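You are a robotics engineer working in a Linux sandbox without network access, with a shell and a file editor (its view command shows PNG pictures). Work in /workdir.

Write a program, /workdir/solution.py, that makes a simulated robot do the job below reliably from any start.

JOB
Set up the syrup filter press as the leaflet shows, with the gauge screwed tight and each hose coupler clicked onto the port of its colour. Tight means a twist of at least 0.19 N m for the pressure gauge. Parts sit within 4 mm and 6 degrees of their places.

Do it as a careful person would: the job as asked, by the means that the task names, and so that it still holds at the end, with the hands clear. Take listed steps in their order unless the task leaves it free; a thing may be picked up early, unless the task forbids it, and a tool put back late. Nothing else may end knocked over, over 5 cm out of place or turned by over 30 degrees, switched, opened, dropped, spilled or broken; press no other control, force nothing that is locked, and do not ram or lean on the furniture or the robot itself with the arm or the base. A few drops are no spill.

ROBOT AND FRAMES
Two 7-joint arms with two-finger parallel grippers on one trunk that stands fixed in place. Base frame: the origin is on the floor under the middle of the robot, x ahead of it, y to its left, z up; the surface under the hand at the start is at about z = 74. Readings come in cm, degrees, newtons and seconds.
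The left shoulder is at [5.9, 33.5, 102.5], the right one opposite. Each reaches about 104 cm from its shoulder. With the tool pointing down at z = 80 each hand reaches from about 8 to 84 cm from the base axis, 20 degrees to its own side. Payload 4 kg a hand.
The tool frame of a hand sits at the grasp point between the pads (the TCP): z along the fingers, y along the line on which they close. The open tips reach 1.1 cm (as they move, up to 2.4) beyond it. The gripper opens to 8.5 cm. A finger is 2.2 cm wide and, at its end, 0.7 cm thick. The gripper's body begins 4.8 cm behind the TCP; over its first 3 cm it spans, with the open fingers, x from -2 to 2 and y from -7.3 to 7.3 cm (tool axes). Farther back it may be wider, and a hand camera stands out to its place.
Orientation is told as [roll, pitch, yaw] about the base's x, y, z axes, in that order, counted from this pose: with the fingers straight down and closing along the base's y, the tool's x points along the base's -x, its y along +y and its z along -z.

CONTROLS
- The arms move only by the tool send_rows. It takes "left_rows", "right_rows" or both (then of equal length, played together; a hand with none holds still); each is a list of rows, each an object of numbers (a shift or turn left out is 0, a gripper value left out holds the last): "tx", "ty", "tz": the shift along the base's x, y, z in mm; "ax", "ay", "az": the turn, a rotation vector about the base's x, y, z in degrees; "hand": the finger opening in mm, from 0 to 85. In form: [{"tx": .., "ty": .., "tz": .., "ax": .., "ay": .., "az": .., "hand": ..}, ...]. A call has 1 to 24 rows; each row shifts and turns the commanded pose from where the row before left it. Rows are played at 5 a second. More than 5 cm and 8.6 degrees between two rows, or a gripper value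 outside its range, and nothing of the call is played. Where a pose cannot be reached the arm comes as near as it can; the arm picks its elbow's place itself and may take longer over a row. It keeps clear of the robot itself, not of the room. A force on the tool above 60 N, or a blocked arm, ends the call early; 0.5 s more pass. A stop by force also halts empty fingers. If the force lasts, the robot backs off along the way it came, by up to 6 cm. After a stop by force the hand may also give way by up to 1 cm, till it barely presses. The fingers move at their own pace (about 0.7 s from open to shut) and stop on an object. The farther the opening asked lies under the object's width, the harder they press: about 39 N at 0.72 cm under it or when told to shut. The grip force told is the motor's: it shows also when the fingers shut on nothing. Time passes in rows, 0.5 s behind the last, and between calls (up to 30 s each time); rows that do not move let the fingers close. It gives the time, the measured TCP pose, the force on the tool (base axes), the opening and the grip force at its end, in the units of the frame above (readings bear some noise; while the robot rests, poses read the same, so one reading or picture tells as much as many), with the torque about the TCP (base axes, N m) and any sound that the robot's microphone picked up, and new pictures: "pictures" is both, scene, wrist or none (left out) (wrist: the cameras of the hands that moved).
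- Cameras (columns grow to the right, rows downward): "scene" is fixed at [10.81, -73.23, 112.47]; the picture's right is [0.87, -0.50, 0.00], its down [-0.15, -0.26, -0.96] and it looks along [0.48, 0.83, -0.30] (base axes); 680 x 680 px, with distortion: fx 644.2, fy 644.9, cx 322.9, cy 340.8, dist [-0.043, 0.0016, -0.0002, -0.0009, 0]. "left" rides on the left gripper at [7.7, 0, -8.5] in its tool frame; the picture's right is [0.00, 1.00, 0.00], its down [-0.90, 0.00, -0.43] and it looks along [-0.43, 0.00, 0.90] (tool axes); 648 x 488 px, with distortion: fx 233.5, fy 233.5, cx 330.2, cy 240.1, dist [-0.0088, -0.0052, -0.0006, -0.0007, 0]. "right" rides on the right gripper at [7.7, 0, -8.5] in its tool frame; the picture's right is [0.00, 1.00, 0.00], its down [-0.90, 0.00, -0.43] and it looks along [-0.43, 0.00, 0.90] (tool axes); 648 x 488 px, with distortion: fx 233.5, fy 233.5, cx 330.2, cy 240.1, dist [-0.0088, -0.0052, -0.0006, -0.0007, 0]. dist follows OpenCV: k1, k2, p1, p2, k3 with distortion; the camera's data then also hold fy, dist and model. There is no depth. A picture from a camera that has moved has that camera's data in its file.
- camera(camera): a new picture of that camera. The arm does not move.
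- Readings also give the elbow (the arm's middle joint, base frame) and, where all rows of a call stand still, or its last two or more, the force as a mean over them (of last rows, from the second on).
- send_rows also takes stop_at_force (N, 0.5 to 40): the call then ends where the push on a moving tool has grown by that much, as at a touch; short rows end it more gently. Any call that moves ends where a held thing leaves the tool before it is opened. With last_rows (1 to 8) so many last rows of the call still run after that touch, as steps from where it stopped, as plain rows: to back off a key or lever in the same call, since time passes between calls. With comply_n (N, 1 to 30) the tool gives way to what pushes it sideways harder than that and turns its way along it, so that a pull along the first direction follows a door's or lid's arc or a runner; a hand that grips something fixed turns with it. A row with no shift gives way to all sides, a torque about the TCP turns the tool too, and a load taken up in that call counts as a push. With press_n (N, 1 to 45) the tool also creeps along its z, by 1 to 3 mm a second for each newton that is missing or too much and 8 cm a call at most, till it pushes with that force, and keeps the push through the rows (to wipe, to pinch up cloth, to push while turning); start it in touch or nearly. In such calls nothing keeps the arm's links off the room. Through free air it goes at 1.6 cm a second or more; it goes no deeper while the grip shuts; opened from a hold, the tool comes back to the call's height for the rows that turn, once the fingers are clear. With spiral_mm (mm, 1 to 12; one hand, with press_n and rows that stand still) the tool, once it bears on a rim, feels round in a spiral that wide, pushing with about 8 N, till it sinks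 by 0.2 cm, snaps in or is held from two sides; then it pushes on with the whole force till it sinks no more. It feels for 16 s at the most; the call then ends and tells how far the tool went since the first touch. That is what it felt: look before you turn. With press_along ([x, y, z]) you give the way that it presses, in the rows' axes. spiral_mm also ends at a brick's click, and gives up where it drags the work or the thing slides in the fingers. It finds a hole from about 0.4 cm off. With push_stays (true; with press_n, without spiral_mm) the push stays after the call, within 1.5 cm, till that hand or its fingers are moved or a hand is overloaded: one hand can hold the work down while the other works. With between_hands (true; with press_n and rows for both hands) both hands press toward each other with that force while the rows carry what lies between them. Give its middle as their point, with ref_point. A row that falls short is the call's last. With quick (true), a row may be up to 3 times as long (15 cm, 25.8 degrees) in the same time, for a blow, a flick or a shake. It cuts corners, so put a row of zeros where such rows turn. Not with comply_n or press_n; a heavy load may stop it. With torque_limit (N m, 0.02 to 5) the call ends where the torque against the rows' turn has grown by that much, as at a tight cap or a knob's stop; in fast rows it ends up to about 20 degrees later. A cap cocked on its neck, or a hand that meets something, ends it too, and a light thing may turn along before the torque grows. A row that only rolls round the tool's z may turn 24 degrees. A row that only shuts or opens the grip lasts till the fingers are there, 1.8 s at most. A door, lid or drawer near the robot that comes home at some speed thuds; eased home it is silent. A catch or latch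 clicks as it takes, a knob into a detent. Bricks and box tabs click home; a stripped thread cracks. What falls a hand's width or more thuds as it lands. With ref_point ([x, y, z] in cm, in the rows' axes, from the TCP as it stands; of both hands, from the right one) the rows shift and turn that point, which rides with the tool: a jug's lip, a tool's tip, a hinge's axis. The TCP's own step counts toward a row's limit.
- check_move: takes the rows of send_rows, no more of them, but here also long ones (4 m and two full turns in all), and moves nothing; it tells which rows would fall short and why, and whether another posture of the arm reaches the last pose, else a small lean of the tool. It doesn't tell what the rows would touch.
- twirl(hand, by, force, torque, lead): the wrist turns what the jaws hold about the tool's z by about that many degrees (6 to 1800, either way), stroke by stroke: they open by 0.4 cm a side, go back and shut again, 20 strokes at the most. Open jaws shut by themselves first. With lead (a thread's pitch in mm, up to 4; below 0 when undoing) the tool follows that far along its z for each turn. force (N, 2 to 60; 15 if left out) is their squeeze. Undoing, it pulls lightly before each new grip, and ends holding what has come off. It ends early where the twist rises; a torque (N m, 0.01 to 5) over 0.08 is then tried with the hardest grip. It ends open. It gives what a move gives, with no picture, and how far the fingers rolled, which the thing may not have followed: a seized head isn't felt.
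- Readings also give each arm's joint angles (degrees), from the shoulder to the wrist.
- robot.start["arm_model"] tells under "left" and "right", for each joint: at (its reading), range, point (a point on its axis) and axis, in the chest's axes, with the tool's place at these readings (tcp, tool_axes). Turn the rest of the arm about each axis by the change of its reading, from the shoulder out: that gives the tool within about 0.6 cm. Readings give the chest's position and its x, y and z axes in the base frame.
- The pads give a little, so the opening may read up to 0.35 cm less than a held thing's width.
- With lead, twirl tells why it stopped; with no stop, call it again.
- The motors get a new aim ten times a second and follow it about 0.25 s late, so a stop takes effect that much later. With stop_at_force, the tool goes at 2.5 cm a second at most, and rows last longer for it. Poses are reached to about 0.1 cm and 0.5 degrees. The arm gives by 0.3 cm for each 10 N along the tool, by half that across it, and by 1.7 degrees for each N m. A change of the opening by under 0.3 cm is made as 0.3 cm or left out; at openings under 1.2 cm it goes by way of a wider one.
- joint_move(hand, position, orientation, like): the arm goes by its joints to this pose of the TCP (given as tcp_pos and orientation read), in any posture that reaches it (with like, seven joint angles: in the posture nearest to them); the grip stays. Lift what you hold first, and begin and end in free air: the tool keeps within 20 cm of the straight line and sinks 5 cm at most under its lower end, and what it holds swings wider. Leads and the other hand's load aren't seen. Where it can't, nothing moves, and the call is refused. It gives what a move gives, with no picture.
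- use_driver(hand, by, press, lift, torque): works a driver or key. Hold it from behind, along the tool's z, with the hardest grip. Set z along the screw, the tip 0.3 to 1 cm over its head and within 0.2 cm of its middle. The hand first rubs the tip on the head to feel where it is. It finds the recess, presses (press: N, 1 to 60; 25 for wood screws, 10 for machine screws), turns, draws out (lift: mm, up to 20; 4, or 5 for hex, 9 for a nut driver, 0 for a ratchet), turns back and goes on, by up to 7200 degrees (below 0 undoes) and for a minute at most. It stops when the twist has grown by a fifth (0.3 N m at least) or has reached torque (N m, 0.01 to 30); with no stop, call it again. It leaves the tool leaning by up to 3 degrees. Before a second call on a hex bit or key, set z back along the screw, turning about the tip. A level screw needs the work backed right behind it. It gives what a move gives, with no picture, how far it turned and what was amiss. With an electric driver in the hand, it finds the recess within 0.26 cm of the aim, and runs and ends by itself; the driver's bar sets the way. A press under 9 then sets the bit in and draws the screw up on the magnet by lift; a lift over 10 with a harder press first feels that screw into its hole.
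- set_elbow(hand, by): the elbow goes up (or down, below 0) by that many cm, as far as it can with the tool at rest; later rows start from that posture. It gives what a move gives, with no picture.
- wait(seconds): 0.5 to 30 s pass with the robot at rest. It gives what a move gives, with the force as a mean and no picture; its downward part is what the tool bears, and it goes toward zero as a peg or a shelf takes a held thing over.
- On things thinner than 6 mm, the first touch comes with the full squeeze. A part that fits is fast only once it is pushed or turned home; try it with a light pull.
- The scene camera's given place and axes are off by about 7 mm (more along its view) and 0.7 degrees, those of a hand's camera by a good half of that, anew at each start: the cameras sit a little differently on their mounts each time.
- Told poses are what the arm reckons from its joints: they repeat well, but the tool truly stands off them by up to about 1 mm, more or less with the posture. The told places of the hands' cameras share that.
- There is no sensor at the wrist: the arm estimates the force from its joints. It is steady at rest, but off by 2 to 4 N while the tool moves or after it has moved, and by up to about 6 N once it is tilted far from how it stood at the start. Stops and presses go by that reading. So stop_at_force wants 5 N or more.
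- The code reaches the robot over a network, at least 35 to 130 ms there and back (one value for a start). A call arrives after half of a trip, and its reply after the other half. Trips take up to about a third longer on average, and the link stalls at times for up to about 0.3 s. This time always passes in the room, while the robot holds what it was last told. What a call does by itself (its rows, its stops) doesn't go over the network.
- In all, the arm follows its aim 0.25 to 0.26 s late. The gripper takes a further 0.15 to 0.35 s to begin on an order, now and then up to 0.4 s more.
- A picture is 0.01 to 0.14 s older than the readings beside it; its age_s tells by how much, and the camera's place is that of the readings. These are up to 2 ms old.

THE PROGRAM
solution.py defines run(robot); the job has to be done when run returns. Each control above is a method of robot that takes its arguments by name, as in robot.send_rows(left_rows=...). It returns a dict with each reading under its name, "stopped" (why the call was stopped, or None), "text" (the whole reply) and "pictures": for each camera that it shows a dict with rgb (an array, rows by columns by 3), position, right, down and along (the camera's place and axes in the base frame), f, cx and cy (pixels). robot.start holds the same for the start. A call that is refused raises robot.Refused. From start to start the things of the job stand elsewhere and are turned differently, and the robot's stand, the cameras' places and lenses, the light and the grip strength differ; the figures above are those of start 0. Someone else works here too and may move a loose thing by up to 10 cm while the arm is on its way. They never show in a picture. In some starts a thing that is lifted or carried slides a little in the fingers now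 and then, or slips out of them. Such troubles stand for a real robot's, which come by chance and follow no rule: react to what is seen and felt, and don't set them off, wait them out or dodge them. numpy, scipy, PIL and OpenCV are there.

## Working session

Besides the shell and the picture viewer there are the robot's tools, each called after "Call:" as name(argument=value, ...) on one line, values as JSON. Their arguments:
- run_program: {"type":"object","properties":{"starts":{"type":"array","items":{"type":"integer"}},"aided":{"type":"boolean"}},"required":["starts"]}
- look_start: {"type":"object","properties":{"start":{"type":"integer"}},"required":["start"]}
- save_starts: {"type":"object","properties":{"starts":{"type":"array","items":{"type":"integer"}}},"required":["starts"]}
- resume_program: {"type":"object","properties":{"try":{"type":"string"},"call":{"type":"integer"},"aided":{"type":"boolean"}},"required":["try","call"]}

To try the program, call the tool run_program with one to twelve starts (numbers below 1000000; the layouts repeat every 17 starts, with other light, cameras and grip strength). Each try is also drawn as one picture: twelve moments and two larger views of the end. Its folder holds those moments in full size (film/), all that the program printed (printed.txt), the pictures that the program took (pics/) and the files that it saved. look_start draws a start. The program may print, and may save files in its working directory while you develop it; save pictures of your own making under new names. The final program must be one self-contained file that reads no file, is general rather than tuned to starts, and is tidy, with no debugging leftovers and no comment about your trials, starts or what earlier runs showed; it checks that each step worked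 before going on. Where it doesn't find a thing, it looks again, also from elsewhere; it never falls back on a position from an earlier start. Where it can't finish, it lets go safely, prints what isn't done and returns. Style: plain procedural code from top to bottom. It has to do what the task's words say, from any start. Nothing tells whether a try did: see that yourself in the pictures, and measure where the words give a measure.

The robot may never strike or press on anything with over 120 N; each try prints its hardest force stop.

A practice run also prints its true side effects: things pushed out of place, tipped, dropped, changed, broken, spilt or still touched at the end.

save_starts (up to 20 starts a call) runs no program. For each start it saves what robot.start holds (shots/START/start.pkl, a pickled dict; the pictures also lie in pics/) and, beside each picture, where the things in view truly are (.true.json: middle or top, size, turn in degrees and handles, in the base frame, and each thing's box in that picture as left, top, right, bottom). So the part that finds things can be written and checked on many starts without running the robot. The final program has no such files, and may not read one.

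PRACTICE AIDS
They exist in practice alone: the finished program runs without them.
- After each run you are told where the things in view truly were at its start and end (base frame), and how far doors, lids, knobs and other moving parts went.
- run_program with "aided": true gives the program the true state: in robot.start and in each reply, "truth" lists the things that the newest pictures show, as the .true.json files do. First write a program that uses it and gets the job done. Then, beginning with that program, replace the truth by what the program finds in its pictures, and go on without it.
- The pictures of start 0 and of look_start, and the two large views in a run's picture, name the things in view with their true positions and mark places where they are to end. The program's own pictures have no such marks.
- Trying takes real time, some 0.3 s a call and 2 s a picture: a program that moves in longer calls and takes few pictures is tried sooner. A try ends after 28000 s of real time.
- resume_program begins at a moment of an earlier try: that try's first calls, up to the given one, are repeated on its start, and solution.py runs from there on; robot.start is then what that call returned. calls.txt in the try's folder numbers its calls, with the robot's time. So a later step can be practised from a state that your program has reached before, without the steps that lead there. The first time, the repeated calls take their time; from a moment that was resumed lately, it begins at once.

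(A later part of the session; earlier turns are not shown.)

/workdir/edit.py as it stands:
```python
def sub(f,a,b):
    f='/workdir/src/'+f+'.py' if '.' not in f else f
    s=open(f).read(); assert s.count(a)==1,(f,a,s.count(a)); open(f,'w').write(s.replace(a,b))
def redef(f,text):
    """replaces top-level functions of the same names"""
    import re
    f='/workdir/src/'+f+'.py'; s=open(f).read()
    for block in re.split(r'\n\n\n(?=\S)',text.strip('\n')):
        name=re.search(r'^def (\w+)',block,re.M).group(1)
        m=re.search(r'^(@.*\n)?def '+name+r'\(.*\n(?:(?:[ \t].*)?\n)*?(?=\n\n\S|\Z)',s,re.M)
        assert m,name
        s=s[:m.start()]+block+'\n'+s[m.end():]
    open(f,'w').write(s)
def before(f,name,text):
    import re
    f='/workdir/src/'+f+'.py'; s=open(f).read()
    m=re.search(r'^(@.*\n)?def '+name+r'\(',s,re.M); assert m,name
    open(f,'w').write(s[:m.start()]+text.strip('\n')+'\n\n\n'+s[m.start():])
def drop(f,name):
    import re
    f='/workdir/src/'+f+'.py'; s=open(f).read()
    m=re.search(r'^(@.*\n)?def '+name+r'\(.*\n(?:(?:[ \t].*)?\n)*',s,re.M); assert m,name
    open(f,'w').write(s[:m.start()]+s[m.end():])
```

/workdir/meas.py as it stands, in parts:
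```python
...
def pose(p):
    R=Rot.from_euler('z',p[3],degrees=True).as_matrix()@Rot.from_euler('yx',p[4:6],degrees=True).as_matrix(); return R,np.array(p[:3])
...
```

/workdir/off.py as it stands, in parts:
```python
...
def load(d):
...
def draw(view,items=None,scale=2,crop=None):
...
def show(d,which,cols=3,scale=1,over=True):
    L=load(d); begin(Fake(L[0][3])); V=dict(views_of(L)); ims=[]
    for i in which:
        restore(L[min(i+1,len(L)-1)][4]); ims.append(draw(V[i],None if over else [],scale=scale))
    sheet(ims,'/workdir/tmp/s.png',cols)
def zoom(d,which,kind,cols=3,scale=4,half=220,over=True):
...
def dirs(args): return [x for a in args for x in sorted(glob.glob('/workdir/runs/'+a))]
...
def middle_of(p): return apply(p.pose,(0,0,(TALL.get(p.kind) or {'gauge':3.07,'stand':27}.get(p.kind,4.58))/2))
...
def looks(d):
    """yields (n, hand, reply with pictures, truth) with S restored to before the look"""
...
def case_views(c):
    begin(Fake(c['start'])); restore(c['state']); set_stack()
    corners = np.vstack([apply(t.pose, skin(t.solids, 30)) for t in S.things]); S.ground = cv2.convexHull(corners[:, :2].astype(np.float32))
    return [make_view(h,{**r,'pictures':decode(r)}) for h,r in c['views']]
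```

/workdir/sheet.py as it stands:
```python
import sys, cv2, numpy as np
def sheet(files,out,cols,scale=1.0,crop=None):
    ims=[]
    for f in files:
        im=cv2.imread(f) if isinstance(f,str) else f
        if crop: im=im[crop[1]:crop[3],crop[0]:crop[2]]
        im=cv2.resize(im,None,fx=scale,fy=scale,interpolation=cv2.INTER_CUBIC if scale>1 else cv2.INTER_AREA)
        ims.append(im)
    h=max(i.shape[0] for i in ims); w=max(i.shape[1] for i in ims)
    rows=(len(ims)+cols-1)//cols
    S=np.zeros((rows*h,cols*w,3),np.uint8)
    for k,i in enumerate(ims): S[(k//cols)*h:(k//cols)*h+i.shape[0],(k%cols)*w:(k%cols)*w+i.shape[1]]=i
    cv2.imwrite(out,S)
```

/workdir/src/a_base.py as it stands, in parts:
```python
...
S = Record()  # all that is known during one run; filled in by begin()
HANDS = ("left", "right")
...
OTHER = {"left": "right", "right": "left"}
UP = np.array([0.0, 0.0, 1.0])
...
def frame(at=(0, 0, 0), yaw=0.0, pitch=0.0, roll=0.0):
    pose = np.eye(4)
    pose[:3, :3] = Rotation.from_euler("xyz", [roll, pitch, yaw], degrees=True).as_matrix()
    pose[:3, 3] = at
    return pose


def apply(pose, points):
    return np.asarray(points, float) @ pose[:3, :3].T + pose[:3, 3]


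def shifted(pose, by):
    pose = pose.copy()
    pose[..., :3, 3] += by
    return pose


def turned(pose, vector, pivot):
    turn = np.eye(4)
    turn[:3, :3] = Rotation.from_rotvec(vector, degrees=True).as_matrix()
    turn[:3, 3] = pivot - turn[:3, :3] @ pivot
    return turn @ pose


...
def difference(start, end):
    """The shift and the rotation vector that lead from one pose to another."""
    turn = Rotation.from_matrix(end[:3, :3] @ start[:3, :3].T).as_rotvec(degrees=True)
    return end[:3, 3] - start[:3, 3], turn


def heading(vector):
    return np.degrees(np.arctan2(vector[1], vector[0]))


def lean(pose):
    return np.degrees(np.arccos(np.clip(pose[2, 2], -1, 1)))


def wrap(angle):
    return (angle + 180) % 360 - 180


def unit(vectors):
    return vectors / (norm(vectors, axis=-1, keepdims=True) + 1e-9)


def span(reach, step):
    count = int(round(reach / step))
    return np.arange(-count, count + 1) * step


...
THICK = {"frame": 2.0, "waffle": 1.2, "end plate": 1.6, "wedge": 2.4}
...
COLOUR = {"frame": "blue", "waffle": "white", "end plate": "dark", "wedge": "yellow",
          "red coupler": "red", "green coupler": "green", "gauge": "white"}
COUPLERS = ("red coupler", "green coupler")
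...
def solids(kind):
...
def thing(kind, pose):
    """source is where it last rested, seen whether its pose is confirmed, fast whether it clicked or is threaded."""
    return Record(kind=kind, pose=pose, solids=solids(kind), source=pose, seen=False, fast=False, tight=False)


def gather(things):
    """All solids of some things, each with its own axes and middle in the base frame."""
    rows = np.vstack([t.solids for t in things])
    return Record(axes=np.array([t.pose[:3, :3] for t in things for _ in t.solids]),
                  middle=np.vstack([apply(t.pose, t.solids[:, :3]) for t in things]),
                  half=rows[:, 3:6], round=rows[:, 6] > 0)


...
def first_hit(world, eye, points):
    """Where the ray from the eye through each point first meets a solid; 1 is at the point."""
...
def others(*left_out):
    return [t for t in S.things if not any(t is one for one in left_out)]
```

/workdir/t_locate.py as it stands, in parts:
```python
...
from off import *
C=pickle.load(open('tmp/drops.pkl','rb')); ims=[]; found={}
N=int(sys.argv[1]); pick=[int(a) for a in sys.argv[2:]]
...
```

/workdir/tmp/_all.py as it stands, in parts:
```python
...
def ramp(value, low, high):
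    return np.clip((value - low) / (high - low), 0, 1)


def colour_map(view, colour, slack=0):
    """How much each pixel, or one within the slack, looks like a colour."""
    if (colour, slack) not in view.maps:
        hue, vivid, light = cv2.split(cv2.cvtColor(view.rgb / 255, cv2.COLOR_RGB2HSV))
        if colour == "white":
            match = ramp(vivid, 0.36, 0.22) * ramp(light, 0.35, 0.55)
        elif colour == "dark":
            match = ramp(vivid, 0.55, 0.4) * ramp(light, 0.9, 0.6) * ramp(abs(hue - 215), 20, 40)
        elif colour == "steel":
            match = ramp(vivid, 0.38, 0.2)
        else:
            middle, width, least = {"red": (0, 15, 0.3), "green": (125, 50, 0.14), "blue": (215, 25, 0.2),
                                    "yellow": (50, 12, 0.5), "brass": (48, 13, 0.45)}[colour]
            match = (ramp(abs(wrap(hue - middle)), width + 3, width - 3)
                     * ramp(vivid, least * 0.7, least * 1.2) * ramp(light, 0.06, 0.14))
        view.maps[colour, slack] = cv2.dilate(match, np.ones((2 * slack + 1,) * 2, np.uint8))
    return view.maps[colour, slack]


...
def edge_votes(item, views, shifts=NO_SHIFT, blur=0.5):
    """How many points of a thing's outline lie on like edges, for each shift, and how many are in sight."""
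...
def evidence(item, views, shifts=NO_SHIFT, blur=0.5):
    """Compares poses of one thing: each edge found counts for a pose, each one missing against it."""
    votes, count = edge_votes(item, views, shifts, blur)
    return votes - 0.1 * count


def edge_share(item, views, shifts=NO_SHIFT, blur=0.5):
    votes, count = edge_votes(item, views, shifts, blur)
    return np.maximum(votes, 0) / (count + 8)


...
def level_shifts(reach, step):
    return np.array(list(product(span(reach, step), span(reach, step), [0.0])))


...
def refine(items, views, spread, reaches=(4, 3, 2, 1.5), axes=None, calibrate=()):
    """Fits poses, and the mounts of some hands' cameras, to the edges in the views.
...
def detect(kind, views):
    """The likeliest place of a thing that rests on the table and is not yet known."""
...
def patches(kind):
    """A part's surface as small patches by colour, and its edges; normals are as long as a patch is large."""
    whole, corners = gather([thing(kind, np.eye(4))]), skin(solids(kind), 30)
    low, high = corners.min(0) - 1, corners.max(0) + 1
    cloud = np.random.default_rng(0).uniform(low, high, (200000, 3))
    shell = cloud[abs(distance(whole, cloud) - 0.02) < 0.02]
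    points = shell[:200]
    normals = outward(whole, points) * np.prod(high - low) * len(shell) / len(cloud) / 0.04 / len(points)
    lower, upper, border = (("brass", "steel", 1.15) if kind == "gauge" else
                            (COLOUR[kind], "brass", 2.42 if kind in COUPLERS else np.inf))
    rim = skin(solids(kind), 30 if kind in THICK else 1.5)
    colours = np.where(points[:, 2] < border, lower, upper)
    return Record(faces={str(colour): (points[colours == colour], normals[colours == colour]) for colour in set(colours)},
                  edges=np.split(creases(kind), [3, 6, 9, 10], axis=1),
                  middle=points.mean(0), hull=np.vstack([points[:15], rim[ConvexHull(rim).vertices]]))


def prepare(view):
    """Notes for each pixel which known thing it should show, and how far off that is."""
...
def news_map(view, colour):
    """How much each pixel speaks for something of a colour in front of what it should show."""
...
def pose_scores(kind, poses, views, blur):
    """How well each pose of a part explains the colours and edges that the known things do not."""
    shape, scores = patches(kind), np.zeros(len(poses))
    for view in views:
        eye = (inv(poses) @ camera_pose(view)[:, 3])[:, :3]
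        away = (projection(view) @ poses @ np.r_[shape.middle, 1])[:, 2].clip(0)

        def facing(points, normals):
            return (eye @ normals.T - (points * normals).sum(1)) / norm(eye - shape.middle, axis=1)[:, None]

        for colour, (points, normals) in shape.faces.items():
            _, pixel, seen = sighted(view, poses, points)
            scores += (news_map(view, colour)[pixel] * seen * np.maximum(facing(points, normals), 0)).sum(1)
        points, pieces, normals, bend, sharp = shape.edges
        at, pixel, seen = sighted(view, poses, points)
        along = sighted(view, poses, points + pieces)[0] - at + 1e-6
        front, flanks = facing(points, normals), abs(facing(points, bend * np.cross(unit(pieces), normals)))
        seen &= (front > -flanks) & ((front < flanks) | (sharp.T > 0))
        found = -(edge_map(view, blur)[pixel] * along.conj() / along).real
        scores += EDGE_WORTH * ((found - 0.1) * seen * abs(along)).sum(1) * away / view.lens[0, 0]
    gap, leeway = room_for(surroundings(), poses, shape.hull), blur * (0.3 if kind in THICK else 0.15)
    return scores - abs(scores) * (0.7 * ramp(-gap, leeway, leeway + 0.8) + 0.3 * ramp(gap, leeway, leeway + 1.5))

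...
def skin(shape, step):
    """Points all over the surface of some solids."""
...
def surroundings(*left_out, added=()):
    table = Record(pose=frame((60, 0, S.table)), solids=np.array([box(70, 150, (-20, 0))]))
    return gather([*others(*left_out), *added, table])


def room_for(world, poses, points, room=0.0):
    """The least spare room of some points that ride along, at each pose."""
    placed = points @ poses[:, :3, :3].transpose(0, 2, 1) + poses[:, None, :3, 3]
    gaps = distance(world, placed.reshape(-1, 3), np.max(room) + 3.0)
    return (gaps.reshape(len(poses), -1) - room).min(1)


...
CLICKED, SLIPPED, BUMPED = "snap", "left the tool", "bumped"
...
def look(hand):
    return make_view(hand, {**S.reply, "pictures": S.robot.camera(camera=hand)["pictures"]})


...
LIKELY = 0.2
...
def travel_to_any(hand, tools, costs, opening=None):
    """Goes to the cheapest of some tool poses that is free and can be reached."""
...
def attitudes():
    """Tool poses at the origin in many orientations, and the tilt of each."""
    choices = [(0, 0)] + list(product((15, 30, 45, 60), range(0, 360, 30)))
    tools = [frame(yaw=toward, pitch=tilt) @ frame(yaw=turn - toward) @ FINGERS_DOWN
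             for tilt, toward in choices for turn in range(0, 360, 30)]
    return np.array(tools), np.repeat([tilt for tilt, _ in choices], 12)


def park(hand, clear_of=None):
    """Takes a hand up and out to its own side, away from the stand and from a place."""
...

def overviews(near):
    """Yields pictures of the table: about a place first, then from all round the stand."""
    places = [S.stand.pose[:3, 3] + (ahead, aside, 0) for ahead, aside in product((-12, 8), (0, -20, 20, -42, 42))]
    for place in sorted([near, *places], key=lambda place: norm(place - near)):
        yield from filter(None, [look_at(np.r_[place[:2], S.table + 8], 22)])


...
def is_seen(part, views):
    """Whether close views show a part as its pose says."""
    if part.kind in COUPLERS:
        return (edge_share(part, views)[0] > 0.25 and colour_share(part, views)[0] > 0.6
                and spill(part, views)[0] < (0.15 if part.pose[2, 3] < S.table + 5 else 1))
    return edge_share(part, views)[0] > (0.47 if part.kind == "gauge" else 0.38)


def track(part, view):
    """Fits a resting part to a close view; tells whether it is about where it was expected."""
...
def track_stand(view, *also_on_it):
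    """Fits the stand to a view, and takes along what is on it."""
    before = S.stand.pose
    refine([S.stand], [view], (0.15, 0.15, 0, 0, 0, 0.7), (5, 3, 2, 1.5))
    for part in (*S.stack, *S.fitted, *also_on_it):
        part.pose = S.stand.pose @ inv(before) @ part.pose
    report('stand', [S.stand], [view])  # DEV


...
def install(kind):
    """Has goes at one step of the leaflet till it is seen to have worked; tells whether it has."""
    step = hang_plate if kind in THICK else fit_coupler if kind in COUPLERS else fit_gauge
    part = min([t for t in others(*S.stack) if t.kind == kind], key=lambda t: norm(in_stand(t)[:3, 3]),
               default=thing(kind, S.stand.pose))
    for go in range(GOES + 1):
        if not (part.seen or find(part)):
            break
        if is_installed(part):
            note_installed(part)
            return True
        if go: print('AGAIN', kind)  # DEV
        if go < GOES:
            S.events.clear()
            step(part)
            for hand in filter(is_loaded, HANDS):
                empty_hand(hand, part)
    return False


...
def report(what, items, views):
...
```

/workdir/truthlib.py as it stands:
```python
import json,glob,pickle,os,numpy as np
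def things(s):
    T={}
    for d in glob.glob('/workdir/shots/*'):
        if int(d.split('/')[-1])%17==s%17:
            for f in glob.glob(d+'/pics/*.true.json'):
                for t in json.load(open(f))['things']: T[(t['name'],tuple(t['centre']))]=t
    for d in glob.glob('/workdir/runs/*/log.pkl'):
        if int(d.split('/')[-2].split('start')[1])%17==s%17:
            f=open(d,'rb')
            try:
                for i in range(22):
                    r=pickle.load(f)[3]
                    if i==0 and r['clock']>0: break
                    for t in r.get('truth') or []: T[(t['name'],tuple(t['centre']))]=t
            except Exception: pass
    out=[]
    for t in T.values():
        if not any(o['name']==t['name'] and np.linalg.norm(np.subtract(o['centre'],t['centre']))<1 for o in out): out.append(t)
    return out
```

```bash
cd /workdir && ./py - <<'E'
from edit import *
sub('b_wsearch','hull=np.vstack([points[:15], rim','hull=np.vstack([(points - 0.5 * unit(normals))[:15], rim')
redef('b_wsearch','''
def climb(kind, poses, views, count, length, blur, rounds):
    """Improves the best few of some poses by random steps that start about so long and grow shorter."""
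    random, shape = np.random.default_rng(0), patches(kind)
    poses = poses[np.argsort(-pose_scores(kind, poses, views, blur))[:count]]
    scale = np.repeat([1, 1 / norm(shape.hull - shape.middle, axis=1).mean()], 3)
    for size in np.geomspace(length, length / 3, rounds):
        steps = random.normal(size=(len(poses), 8, 6)) * scale * size
        steps = np.hstack([steps, -steps])
        trials = poses.repeat(16, 0) @ about(shape.middle, steps.reshape(-1, 6))
        best = np.argsort(-pose_scores(kind, trials, views, blur).reshape(-1, 16))[:, :4, None]
        poses = poses @ about(shape.middle, (0.55, 0.35, 0.2, 0.1) @ np.take_along_axis(steps, best, 1))
    return poses[np.argsort(-pose_scores(kind, poses, views, blur))]


def locate(part, views):
    """The likeliest pose of a part that may lie anywhere and anyhow, from several views."""
    kind, random, middle = part.kind, np.random.default_rng(SEED), patches(part.kind).middle
    size = 1.0 if kind in THICK else 0.35
    for view in views:
        prepare(view)
    groups = [part.source[None], part.pose[None]]
    spins = about(middle, np.outer(np.radians(range(0, 360, 30)), (0, 0, 0, 1, 0, 0)))
    for place in likely_places(kind, views, 4 if kind in THICK else 6):
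        steps = random.normal(size=(2000, 6)) * 2.5 * size
        steps[:, 3:] = Rotation.from_quat(random.normal(size=(len(steps), 4))).as_rotvec()
        steps[::4, 3:] *= 0.1
        poses = shifted(part.source, place - apply(part.source, middle)) @ about(middle, steps)
        poses = climb(kind, poses, views, int(100 * size), 2 * size, 3.0, 6)
        groups.append(climb(kind, np.vstack(poses[:12, None] @ spins), views, int(60 * size), 1.5 * size, 3.0, 8))
    fits = [thing(kind, pose) for poses in groups for pose in climb(kind, poses, views, 16, 0.7 * size, 1.5, 10)[:3]]
    supports = surroundings(*[t for t in S.things if t.kind == "leaflet"])
    for fit in fits:
        refine([fit], views, (0.4, 0.4, 0.4, 4, 4, 4), (3, 2, 1.5), fit.pose @ frame(middle))
        afloat = room_for(supports, shifted(fit.pose, -0.8 * UP)[None], skin(fit.solids, 0.5))[0]
        shares = np.sort([pose_scores(kind, fit.pose[None], [view], 0.5)[0] for view in views])
        fit.score = edge_share(fit, views)[0] * ramp(afloat, 1.0, -0.2)
        fit.likeness = shares[:-1].sum() + shares[-2]
    S.fits = fits  # DEV
    return max(fits, key=lambda fit: fit.likeness * fit.score ** 2)
''')
before('b_wsearch','climb','''
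SEED = 0
def about(middle, steps):
    """Poses from rows of a shift and a turn, in radians, about a point."""
    poses = np.tile(np.eye(4), (len(steps), 1, 1))
    poses[:, :3, :3] = Rotation.from_rotvec(steps[:, 3:]).as_matrix()
    poses[:, :3, 3] = middle - poses[:, :3, :3] @ middle + steps[:, :3]
    return poses
''')
sub('b_wsearch','0.7 * ramp(-gap, leeway, leeway + 0.8)','0.8 * ramp(-gap, leeway, 2 * leeway + 0.2)')
E
(./py t_locate.py 3 > tmp/o3.txt &  ./py t_locate.py 4 > tmp/o4.txt; wait); ./cmp34
```

```text
0 gauge 46.31 39.89 81.3  130.0 score 23. 0.66 t 5	0 gauge 46.41 40.1  81.01 131.0 score 22. 0.7 t 6
1 red coupler 39.02 13.9  74.89 96.0 score 33. 0.34 t 3	1 red coupler 39.04 13.8  75.11 93.0 score 95. 0.42 t 6
2 end plate 53.6  49.62 81.18 25.0 score 159. 0.33 t 7	2 end plate 53.71 49.62 81.27 25.0 score 189. 0.31 t 10
3 wedge  59.16 -18.14  86.28 0.0 score 576. 0.77 t 7	3 wedge  59.18 -18.16  86.25 0.0 score 641. 0.77 t 9
4 gauge err 0.13 tilt 179.0 180  161. 0.68 t 4	err 0.12 tilt 177.0 180  157. 0.68 t 6
5 red coupler err 0.06 tilt 97.0 90  58. 0.4 t 3	err 0.08 tilt 97.0 90  57. 0.39 t 4
6 frame err 0.12 tilt 29.0 29  542. 0.68 t 8	err 0.13 tilt 29.0 29  615. 0.68 t 9
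7 waffle err 0.2 tilt 90.0 90  987. 0.72 t 7	err 0.33 tilt 91.0 90  1300. 0.71 t 12
9 red coupler  41.56 -23.6   94.06 31.0 score -49. 0.1 t 4	9 red coupler 46.11 10.98 87.73 20.0 score 14. 0.49 t 6
10 frame err 0.17 tilt 2.0 0  396. 0.67 t 10	err 0.26 tilt 1.0 0  525. 0.63 t 11
11 wedge err 0.56 tilt 0.0 0  260. 0.71 t 8	err 0.48 tilt 0.0 0  340. 0.72 t 10
12 gauge err 21.9 tilt 55.0 91  48. 0.38 t 6	err 21.48 tilt 51.0 91  59. 0.36 t 8
13 green coupler err 0.13 tilt 97.0 90  87. 0.6 t 3	err 0.11 tilt 95.0 90  105. 0.57 t 3
14 end plate err 0.13 tilt 89.0 90  512. 0.64 t 8	err 0.12 tilt 89.0 90  676. 0.64 t 11
15 wedge err 0.08 tilt 74.0 74  453. 0.66 t 7	err 0.07 tilt 74.0 74  572. 0.66 t 8
18 wedge err 0.05 tilt 0.0 0  489. 0.76 t 4	err 0.05 tilt 0.0 0  480. 0.75 t 4
19 gauge err 10.8 tilt 66.0 152  59. 0.62 t 6	err 0.25 tilt 169.0 152  108. 0.52 t 6
21 end plate err 0.04 tilt 0.0 0  297. 0.67 t 10	err 0.07 tilt 0.0 0  329. 0.66 t 12
22 wedge err 0.04 tilt 12.0 12  348. 0.67 t 7	err 0.04 tilt 12.0 12  416. 0.66 t 11
23 gauge err 0.14 tilt 177.0 180  131. 0.7 t 5	err 0.09 tilt 177.0 180  155. 0.66 t 8
24 red coupler err 0.09 tilt 100.0 90  83. 0.52 t 4	err 0.2 tilt 94.0 90  99. 0.46 t 7
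25 frame err 0.07 tilt 27.0 28  470. 0.65 t 11	err 0.07 tilt 27.0 28  705. 0.68 t 14
26 waffle err 0.09 tilt 0.0 0  275. 0.72 t 10	err 0.17 tilt 0.0 0  380. 0.71 t 13
27 red coupler err 0.3 tilt 101.0 91  32. 0.3 t 6	err 1.76 tilt 126.0 91  12. 0.4 t 8
28 frame err 0.05 tilt 0.0 0  371. 0.64 t 11	err 0.09 tilt 1.0 0  379. 0.64 t 13
29 waffle err 0.11 tilt 0.0 0  274. 0.74 t 9	err 0.11 tilt 0.0 0  394. 0.73 t 12
30 green coupler err 0.13 tilt 94.0 90  75. 0.6 t 4	err 0.12 tilt 93.0 90  96. 0.57 t 6
31 end plate err 0.13 tilt 0.0 0  221. 0.67 t 11	err 0.13 tilt 0.0 0  255. 0.64 t 12
32 wedge err 0.13 tilt 123.0 123  563. 0.63 t 7	err 0.17 tilt 124.0 123  582. 0.63 t 8
33 gauge err 0.29 tilt 11.0 0  180. 0.76 t 8	err 0.15 tilt 3.0 0  247. 0.77 t 8
34 red coupler err 0.13 tilt 90.0 90  54. 0.48 t 4	err 0.13 tilt 91.0 90  55. 0.48 t 5
35 end plate err 0.11 tilt 0.0 0  302. 0.68 t 11	err 0.11 tilt 1.0 0  306. 0.68 t 11
36 waffle err 0.11 tilt 55.0 51  226. 0.79 t 10	err 0.15 tilt 53.0 51  156. 0.8 t 10
```

```bash
cd /workdir && ./py - <<'E'
from edit import *
sub('b_wsearch','blur * (0.3 if kind in THICK else 0.15)','(1 + blur) * (0.2 if kind in THICK else 0.1)')
from off import *
C=pickle.load(open('tmp/drops.pkl','rb')); ims=[]
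for i,cols,at,sc in ((2,['dark','dark'],(54.1,48.6,81),1),(12,['steel','brass'],(38.3,-12.4,76.1),3),(19,['steel','brass'],(59.9,14.1,76.3),3)):
    V=case_views(C[i])
    for v in V[1:4]:
        prepare(v); ims.append(draw(v,[],scale=sc,crop=(at,100)))
        m=[news_map(v,c) for c in cols]; v.rgb=np.clip(np.stack([m[1],m[0],m[0]],-1)*60+128,0,255); ims.append(draw(v,[],scale=sc,crop=(at,100)))
sheet(ims,'tmp/s.png',6)
E
```

```text
(no output)
```

View /workdir/tmp/s.png

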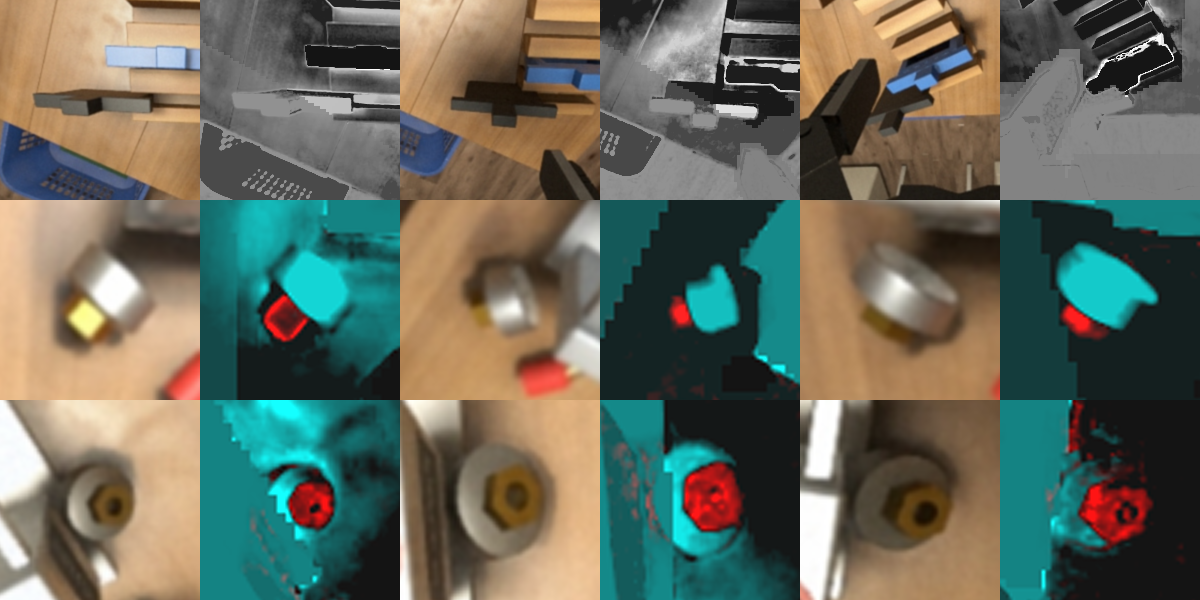

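```bash
cd /workdir && ./py - <<'E'
from off import *
C=pickle.load(open('tmp/drops.pkl','rb'))
done=set()
for c in C:
    if c['run'] in done or c['kind']=='end plate': continue
    V=case_views(c); out={}
    for v in V:
        prepare(v); hue,viv,li=cv2.split(cv2.cvtColor(v.rgb/255,cv2.COLOR_RGB2HSV)); g=viv*li/(li+.35)
        for n,t in enumerate(S.things+[None,thing('gauge',np.eye(4))],1):
            if t and (t.kind=='end plate' or n==len(S.things)+2):
                m=cv2.erode((v.label==n).astype(np.uint8),np.ones((5,5)))>0
                out.setdefault(t.kind,[]).append(np.c_[g[m],li[m],viv[m]])
    if 'end plate' in out and sum(map(len,out['end plate']))>200:
        done.add(c['run']); print(c['run'],*[(('table' if k=='gauge' else k),np.percentile(np.vstack(a)[:,0],(5,50,95)).round(2).tolist(),np.percentile(np.vstack(a)[:,1],(5,50,95)).round(2).tolist()) for k,a in out.items()])
c=C[12]; V=case_views(c)[1:4]; p=thing('gauge',c['pose']); p.source=c['source']; f=locate(p,V)
for g in S.fits: print(middle_of(g).round(1),lean(g.pose).round(),round(g.likeness),g.score.round(2))
for yaw in range(0,360,30):
    P=frame((38.3,-12.4,76.1),yaw,90)@frame((0,0,-1.53)); print(yaw,[pose_scores('gauge',P[None],V,b)[0].round() for b in (3.0,1.5,0.5)],end=' ')
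E
```

```text
017_start17 ('end plate', [0.03, 0.07, 0.17], [0.1, 0.14, 0.33]) ('table', [0.19, 0.32, 0.37], [0.39, 0.68, 0.83])
017_start18 ('end plate', [0.05, 0.09, 0.21], [0.11, 0.17, 0.5]) ('table', [0.14, 0.3, 0.39], [0.5, 0.81, 0.96])
017_start19 ('end plate', [0.02, 0.08, 0.2], [0.11, 0.16, 0.35]) ('table', [0.14, 0.27, 0.35], [0.38, 0.68, 0.98])
017_start24 ('end plate', [0.03, 0.07, 0.17], [0.08, 0.14, 0.42]) ('table', [0.18, 0.33, 0.38], [0.33, 0.68, 0.92])
017_start25 ('end plate', [0.08, 0.11, 0.25], [0.14, 0.21, 0.46]) ('table', [0.22, 0.36, 0.41], [0.51, 0.82, 1.0])
017_start26 ('end plate', [0.03, 0.09, 0.2], [0.06, 0.09, 0.16]) ('table', [0.19, 0.32, 0.38], [0.17, 0.66, 0.86])
017_start28 ('end plate', [0.17, 0.19, 0.21], [0.11, 0.13, 0.14]) ('table', [0.23, 0.35, 0.41], [0.26, 0.67, 0.81])
017_start30 ('end plate', [0.05, 0.1, 0.2], [0.07, 0.1, 0.3]) ('table', [0.21, 0.33, 0.39], [0.3, 0.65, 0.83])
[ 37.8 -12.7  74.7] 30.0 13 0.44
[ 35.5 -14.   99. ] 23.0 -46 0.0
[ 64.9 -15.4  85.3] 97.0 84 0.34
[ 65.  -15.5  84.7] 89.0 78 0.58
[ 64.8 -15.4  85.4] 92.0 77 0.26
[ 37.9 -12.5  75.1] 37.0 14 0.43
[ 38.1 -12.5  75.3] 32.0 14 0.39
[ 38.1 -12.5  75.1] 16.0 14 0.42
[ 43.  -39.2  81.2] 43.0 4 0.39
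[ 43.3 -39.7  80.8] 43.0 9 0.38
[ 43.2 -39.6  80.7] 44.0 12 0.35
[60.  -3.3 75.9] 53.0 45 0.33
[60.  -3.3 76. ] 55.0 49 0.34
[60.  -3.3 76. ] 57.0 47 0.35
[58.5 -5.  90.4] 131.0 32 0.0
[58.5 -4.9 90.4] 130.0 34 0.0
[58.5 -5.1 90.3] 131.0 31 0.0
[58.2 -8.7 90.3] 33.0 41 0.0
[58.2 -8.2 90.4] 35.0 46 0.0
[58.2 -8.3 90.4] 34.0 47 0.0
0 [np.float64(-13.0), np.float64(-8.0), np.float64(-4.0)] 30 [np.float64(-6.0), np.float64(3.0), np.float64(12.0)] 60 [np.float64(5.0), np.float64(20.0), np.float64(33.0)] 90 [np.float64(-12.0), np.float64(-7.0), np.float64(-7.0)] 120 [np.float64(-17.0), np.float64(-13.0), np.float64(-14.0)] 150 [np.float64(-10.0), np.float64(-3.0), np.float64(-3.0)] 180 [np.float64(-34.0), np.float64(-36.0), np.float64(-37.0)] 210 [np.float64(-45.0), np.float64(-44.0), np.float64(-41.0)] 240 [np.float64(-49.0), np.float64(-40.0), np.float64(-33.0)] 270 [np.float64(-39.0), np.float64(-41.0), np.float64(-44.0)] 300 [np.float64(-20.0), np.float64(-17.0), np.float64(-13.0)] 330 [np.float64(-8.0), np.float64(-7.0), np.float64(-4.0)] 
```

```bash
cd /workdir && ./py - <<'E'
from edit import *
sub('b_vision','''            match = ramp(vivid, 0.55, 0.4) * ramp(light, 0.9, 0.6) * ramp(abs(hue - 215), 20, 40)
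        elif colour == "steel":
            match = ramp(vivid, 0.38, 0.2)
''','''            match = ramp(tint, 0.26, 0.18) * ramp(light, 0.85, 0.6) * (1 - colour_map(view, "blue"))
        elif colour == "steel":
            match = ramp(tint, 0.25, 0.13)
''')
sub('b_vision','''        if colour == "white":
''','''        tint = vivid * light / (light + 0.35)
        if colour == "white":
''')
sub('a_base','''    """source is where it last rested, seen whether its pose is confirmed, fast whether it clicked or is threaded."""
    return Record(kind=kind, pose=pose, solids=solids(kind), source=pose, seen=False, fast=False, tight=False)''','''    """source is where it last rested, seen whether its pose is confirmed, fast whether it clicked or is threaded."""
    return Record(kind=kind, pose=pose, solids=solids(kind), source=pose,
                  seen=False, fell=False, fast=False, tight=False)''')
sub('f_steps','''            step(part)
''','''            step(part)
            part.fell |= SLIPPED in S.events
''')
sub('f_steps','''    before = S.stand.pose
    refine([S.stand]''','''    follow_if_moved([S.stand, *S.stack, *S.fitted, *also_on_it], [view])
    before = S.stand.pose
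    refine([S.stand]''')
redef('e_steps','''
def view_of(hand, target, reach, turn=None, taken=()):
    """A picture of a place from about some distance, or None.

    turn is the yaw wished for the hand; the picture is to differ from those already taken.
    """
    tools, tilts = attitudes()
    tools = shifted(tools, target - tools[:, :3, :3] @ (3 - 0.1 * reach, 0, reach))
    world, eyes = surroundings(), tools[:, :3] @ (7.7, 0, -8.5, 1)
    costs = tilts / 80 + [2.0 * (first_hit(world, eye, target[None])[0] < 0.8) for eye in eyes]
    if turn is not None:
        costs += abs(wrap(heading(tools[:, :3, 1].T) - 90 - turn)) / 60
    for view in taken:
        costs += ramp(norm(eyes - view.told[:3, 3], axis=1), 16, 4)
    park(OTHER[hand], target)
    return look(hand) if travel_to_any(hand, tools, costs, 8.5) else None


def look_at(target, reach, views):
    """Adds a picture of a place to some views, by the hand on its side if it can; tells whether it did."""
    for hand in sorted(HANDS, key=lambda hand: norm(S.shoulder[hand] - target) + 0.3 * norm(S.aim[hand][:3, 3] - target)):
        view = view_of(hand, target, reach, taken=views[-3:])
        if view:
            views.append(view)
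            return True
    return False


def overviews(near):
    """Places to look at: one where a thing was last, then others all round the stand."""
    places = [S.stand.pose[:3, 3] + (ahead, aside, 0) for ahead, aside in product((-12, 8), (0, -20, 20, -42, 42))]
    return [np.r_[place[:2], S.table + 8] for place in sorted([near, *places], key=lambda place: norm(place - near))]


def find(part):
    """Looks for a loose part afresh, from place after place; tells whether it is found."""
    S.things, views = others(part), []
    as_laid_out = part.kind in COUPLERS or (part.kind == "gauge" and not part.fell and lean(part.pose) < 10)
    for place in overviews(part.pose[:3, 3]):
        if not look_at(place, 22, views):
            continue
        for base in [t for t in S.things if t.kind.endswith(("stand", "holder"))]:
            follow_if_moved(with_riders(base), views[-3:])
        found = find_on_table(part, views[-3:]) if as_laid_out else None
        if not found and len(views) > 2:
            found = find_fallen(part, views[-4:], 0.56 - 0.02 * len(views))
        if found:
            part.pose, part.seen = found.pose, True
            S.things.append(part)
            return True
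    return False
''')
before('e_steps','overviews','''
def with_riders(base):
    """A thing and the parts that rest on it."""
    solid = gather([base])
    return [base] + [t for t in S.things if t.kind in COLOUR and t.pose[2, 3] > S.table + 0.5
                     and room_for(solid, t.pose[None], skin(t.solids, 2))[0] < 0.3]


def follow_if_moved(group, views):
    """Where things that move as one are in sight but not as known, searches for them and takes a clear fit."""
    def share():
        votes, counts = zip(*[edge_votes(item, views) for item in group])
        return np.sum(votes) / sum(counts) if sum(counts) > 150 else np.nan

    def place(poses):
        for item, pose in zip(group, poses):
            item.pose = pose

    known = best = np.array([item.pose for item in group])
    print('share', group[0].kind, round(share(), 2))  # DEV
    if not share() < 0.3:
        return
    for reach, step, blur in ((11, 0.5, 2.0), (1.0, 0.2, 1.0), (0.3, 0.1, 0.5)):
        shifts, fits = level_shifts(reach, step), []
        for yaw in span(3 * reach, 4 * step):
            poses = turned(best, yaw * UP, best[0, :3, 3])
            place(poses)
            scores = sum(evidence(item, views, shifts, blur) for item in group)
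            fits.append((scores.max(), shifted(poses, shifts[scores.argmax()])))
        best = max(fits, key=lambda fit: fit[0])[1]
    place(best)
    print('MOVED', group[0].kind, round(share(), 2), *difference(known[0], best[0]))  # DEV
    if not share() > 0.45:
        place(known)
''')
before('e_steps','find','''
def find_on_table(part, views):
    """A coupler or the upright gauge on the table, confirmed from close by, or None."""
    guess = detect(part.kind, views)
    report('found', [guess] if guess else [], views)  # DEV
    if guess and guess.score > LIKELY and look_at(apply(guess.pose, 2 * UP), 10, views):
        guess = detect(part.kind, views[-2:])
        if guess and guess.score > LIKELY and track(guess, views[-1]):
            return guess
    return None


def find_fallen(part, views, least):
    """A part in any pose, confirmed from two sides with at least some share of its edges, or None."""
    guess, close = locate(part, views), []
    report('guess', [guess], views)  # DEV
    if guess.score < LIKELY:
        return None
    S.things.append(guess)
    for _ in range(2):
        look_at(apply(guess.pose, patches(part.kind).middle), 18 if part.kind in THICK else 10, close)
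    S.things, guess.source = others(guess), part.source
    guess = locate(guess, views[-2:] + close if part.kind in THICK or len(close) < 2 else close)
    report('located', [guess], close)  # DEV
    return guess if close and is_seen(guess, close) and (guess.score > least or part.kind in COUPLERS) else None
''')
E
(./py t_locate.py 3 > tmp/o3.txt; ./py t_locate.py 4 > tmp/o4.txt) & ./py - <<'E'
from off import *
import collections
R=collections.defaultdict(list)
for d in dirs(['017_start1[78]','016_start4','016_start8']):
    for n,h,mv,truth in looks(d):
        v=mv()
        for base in [t for t in S.things if t.kind.endswith(("stand", "holder"))]:
            g=with_riders(base); votes, counts = zip(*[edge_votes(item, [v]) for item in g])
            if sum(counts)>150:
                R[base.kind].append(np.sum(votes)/sum(counts))
                if R[base.kind][-1]<0.33: print(d[-7:],n,base.kind,len(g),sum(counts),R[base.kind][-1].round(2),norm(v.told[:3,3]-base.pose[:3,3]).round())
for k,a in R.items(): print(k,len(a),np.percentile(a,(0,5,25,50,95)).round(2))
E
wait; ./cmp34 | grep -v coupler
```

```text
start17 137 stand 7 253 0.24 21.0
start17 171 stand 7 285 0.23 24.0
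_start4 101 stand 5 710 0.32 29.0
_start4 196 stand 9 825 0.21 27.0
_start4 202 stand 9 801 0.21 28.0
_start4 287 stand 12 258 0.23 44.0
_start4 296 stand 12 194 0.19 44.0
_start4 305 stand 12 192 0.26 44.0
_start8 258 frame holder 1 414 0.26 24.0
stand 132 [0.19 0.3  0.6  0.67 0.77]
frame holder 92 [0.26 0.43 0.62 0.69 0.82]
waffle holder 68 [0.34 0.5  0.59 0.63 0.74]
0 gauge 46.55 39.09 79.87 137.0 score 44. 0.51 t 8	0 gauge 46.47 38.93 79.67 130.0 score 21. 0.6 t 9
2 end plate 54.05 48.52 80.9  6.0 score 383. 0.68 t 11	2 end plate 54.04 48.51 80.89 6.0 score 500. 0.68 t 13
3 wedge  59.16 -18.14  86.27 0.0 score 576. 0.77 t 9	3 wedge  59.18 -18.16  86.25 0.0 score 641. 0.77 t 12
4 gauge err 0.12 tilt 180.0 180  163. 0.68 t 7	err 0.12 tilt 176.0 180  190. 0.68 t 8
6 frame err 0.12 tilt 29.0 29  558. 0.68 t 10	err 0.13 tilt 29.0 29  632. 0.68 t 12
7 waffle err 0.25 tilt 89.0 90  990. 0.73 t 9	err 0.22 tilt 90.0 90  1283. 0.71 t 12
10 frame err 0.17 tilt 1.0 0  376. 0.64 t 12	err 0.27 tilt 1.0 0  524. 0.63 t 12
11 wedge err 0.53 tilt 0.0 0  263. 0.71 t 9	err 0.47 tilt 0.0 0  340. 0.72 t 10
12 gauge err 10.81 tilt 92.0 91  57. 0.47 t 6	err 10.81 tilt 92.0 91  57. 0.47 t 8
14 end plate err 0.13 tilt 89.0 90  673. 0.63 t 9	err 0.11 tilt 89.0 90  904. 0.64 t 12
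15 wedge err 0.08 tilt 74.0 74  453. 0.66 t 8	err 0.07 tilt 74.0 74  571. 0.66 t 9
18 wedge err 0.05 tilt 0.0 0  476. 0.76 t 5	err 0.05 tilt 0.0 0  480. 0.75 t 4
19 gauge err 0.3 tilt 167.0 152  143. 0.58 t 7	err 0.25 tilt 166.0 152  141. 0.52 t 9
21 end plate err 0.04 tilt 0.0 0  332. 0.67 t 10	err 0.19 tilt 2.0 0  417. 0.65 t 12
22 wedge err 0.04 tilt 12.0 12  348. 0.67 t 9	err 0.04 tilt 12.0 12  414. 0.66 t 10
23 gauge err 0.14 tilt 177.0 180  162. 0.7 t 7	err 0.11 tilt 176.0 180  159. 0.66 t 8
25 frame err 0.13 tilt 29.0 28  445. 0.63 t 10	err 0.07 tilt 27.0 28  703. 0.68 t 13
26 waffle err 0.1 tilt 0.0 0  276. 0.72 t 9	err 0.15 tilt 0.0 0  378. 0.71 t 11
28 frame err 0.05 tilt 0.0 0  375. 0.64 t 10	err 0.05 tilt 0.0 0  375. 0.64 t 13
29 waffle err 0.11 tilt 0.0 0  275. 0.74 t 9	err 0.11 tilt 0.0 0  393. 0.73 t 10
31 end plate err 0.13 tilt 0.0 0  270. 0.67 t 10	err 0.13 tilt 0.0 0  343. 0.64 t 11
32 wedge err 0.15 tilt 124.0 123  561. 0.63 t 7	err 0.13 tilt 124.0 123  581. 0.63 t 8
33 gauge err 0.17 tilt 3.0 0  190. 0.76 t 7	err 0.17 tilt 2.0 0  260. 0.77 t 8
35 end plate err 0.11 tilt 0.0 0  337. 0.68 t 9	err 0.11 tilt 0.0 0  334. 0.68 t 11
36 waffle err 0.19 tilt 54.0 51  381. 0.81 t 9	err 0.15 tilt 53.0 51  455. 0.8 t 10
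```

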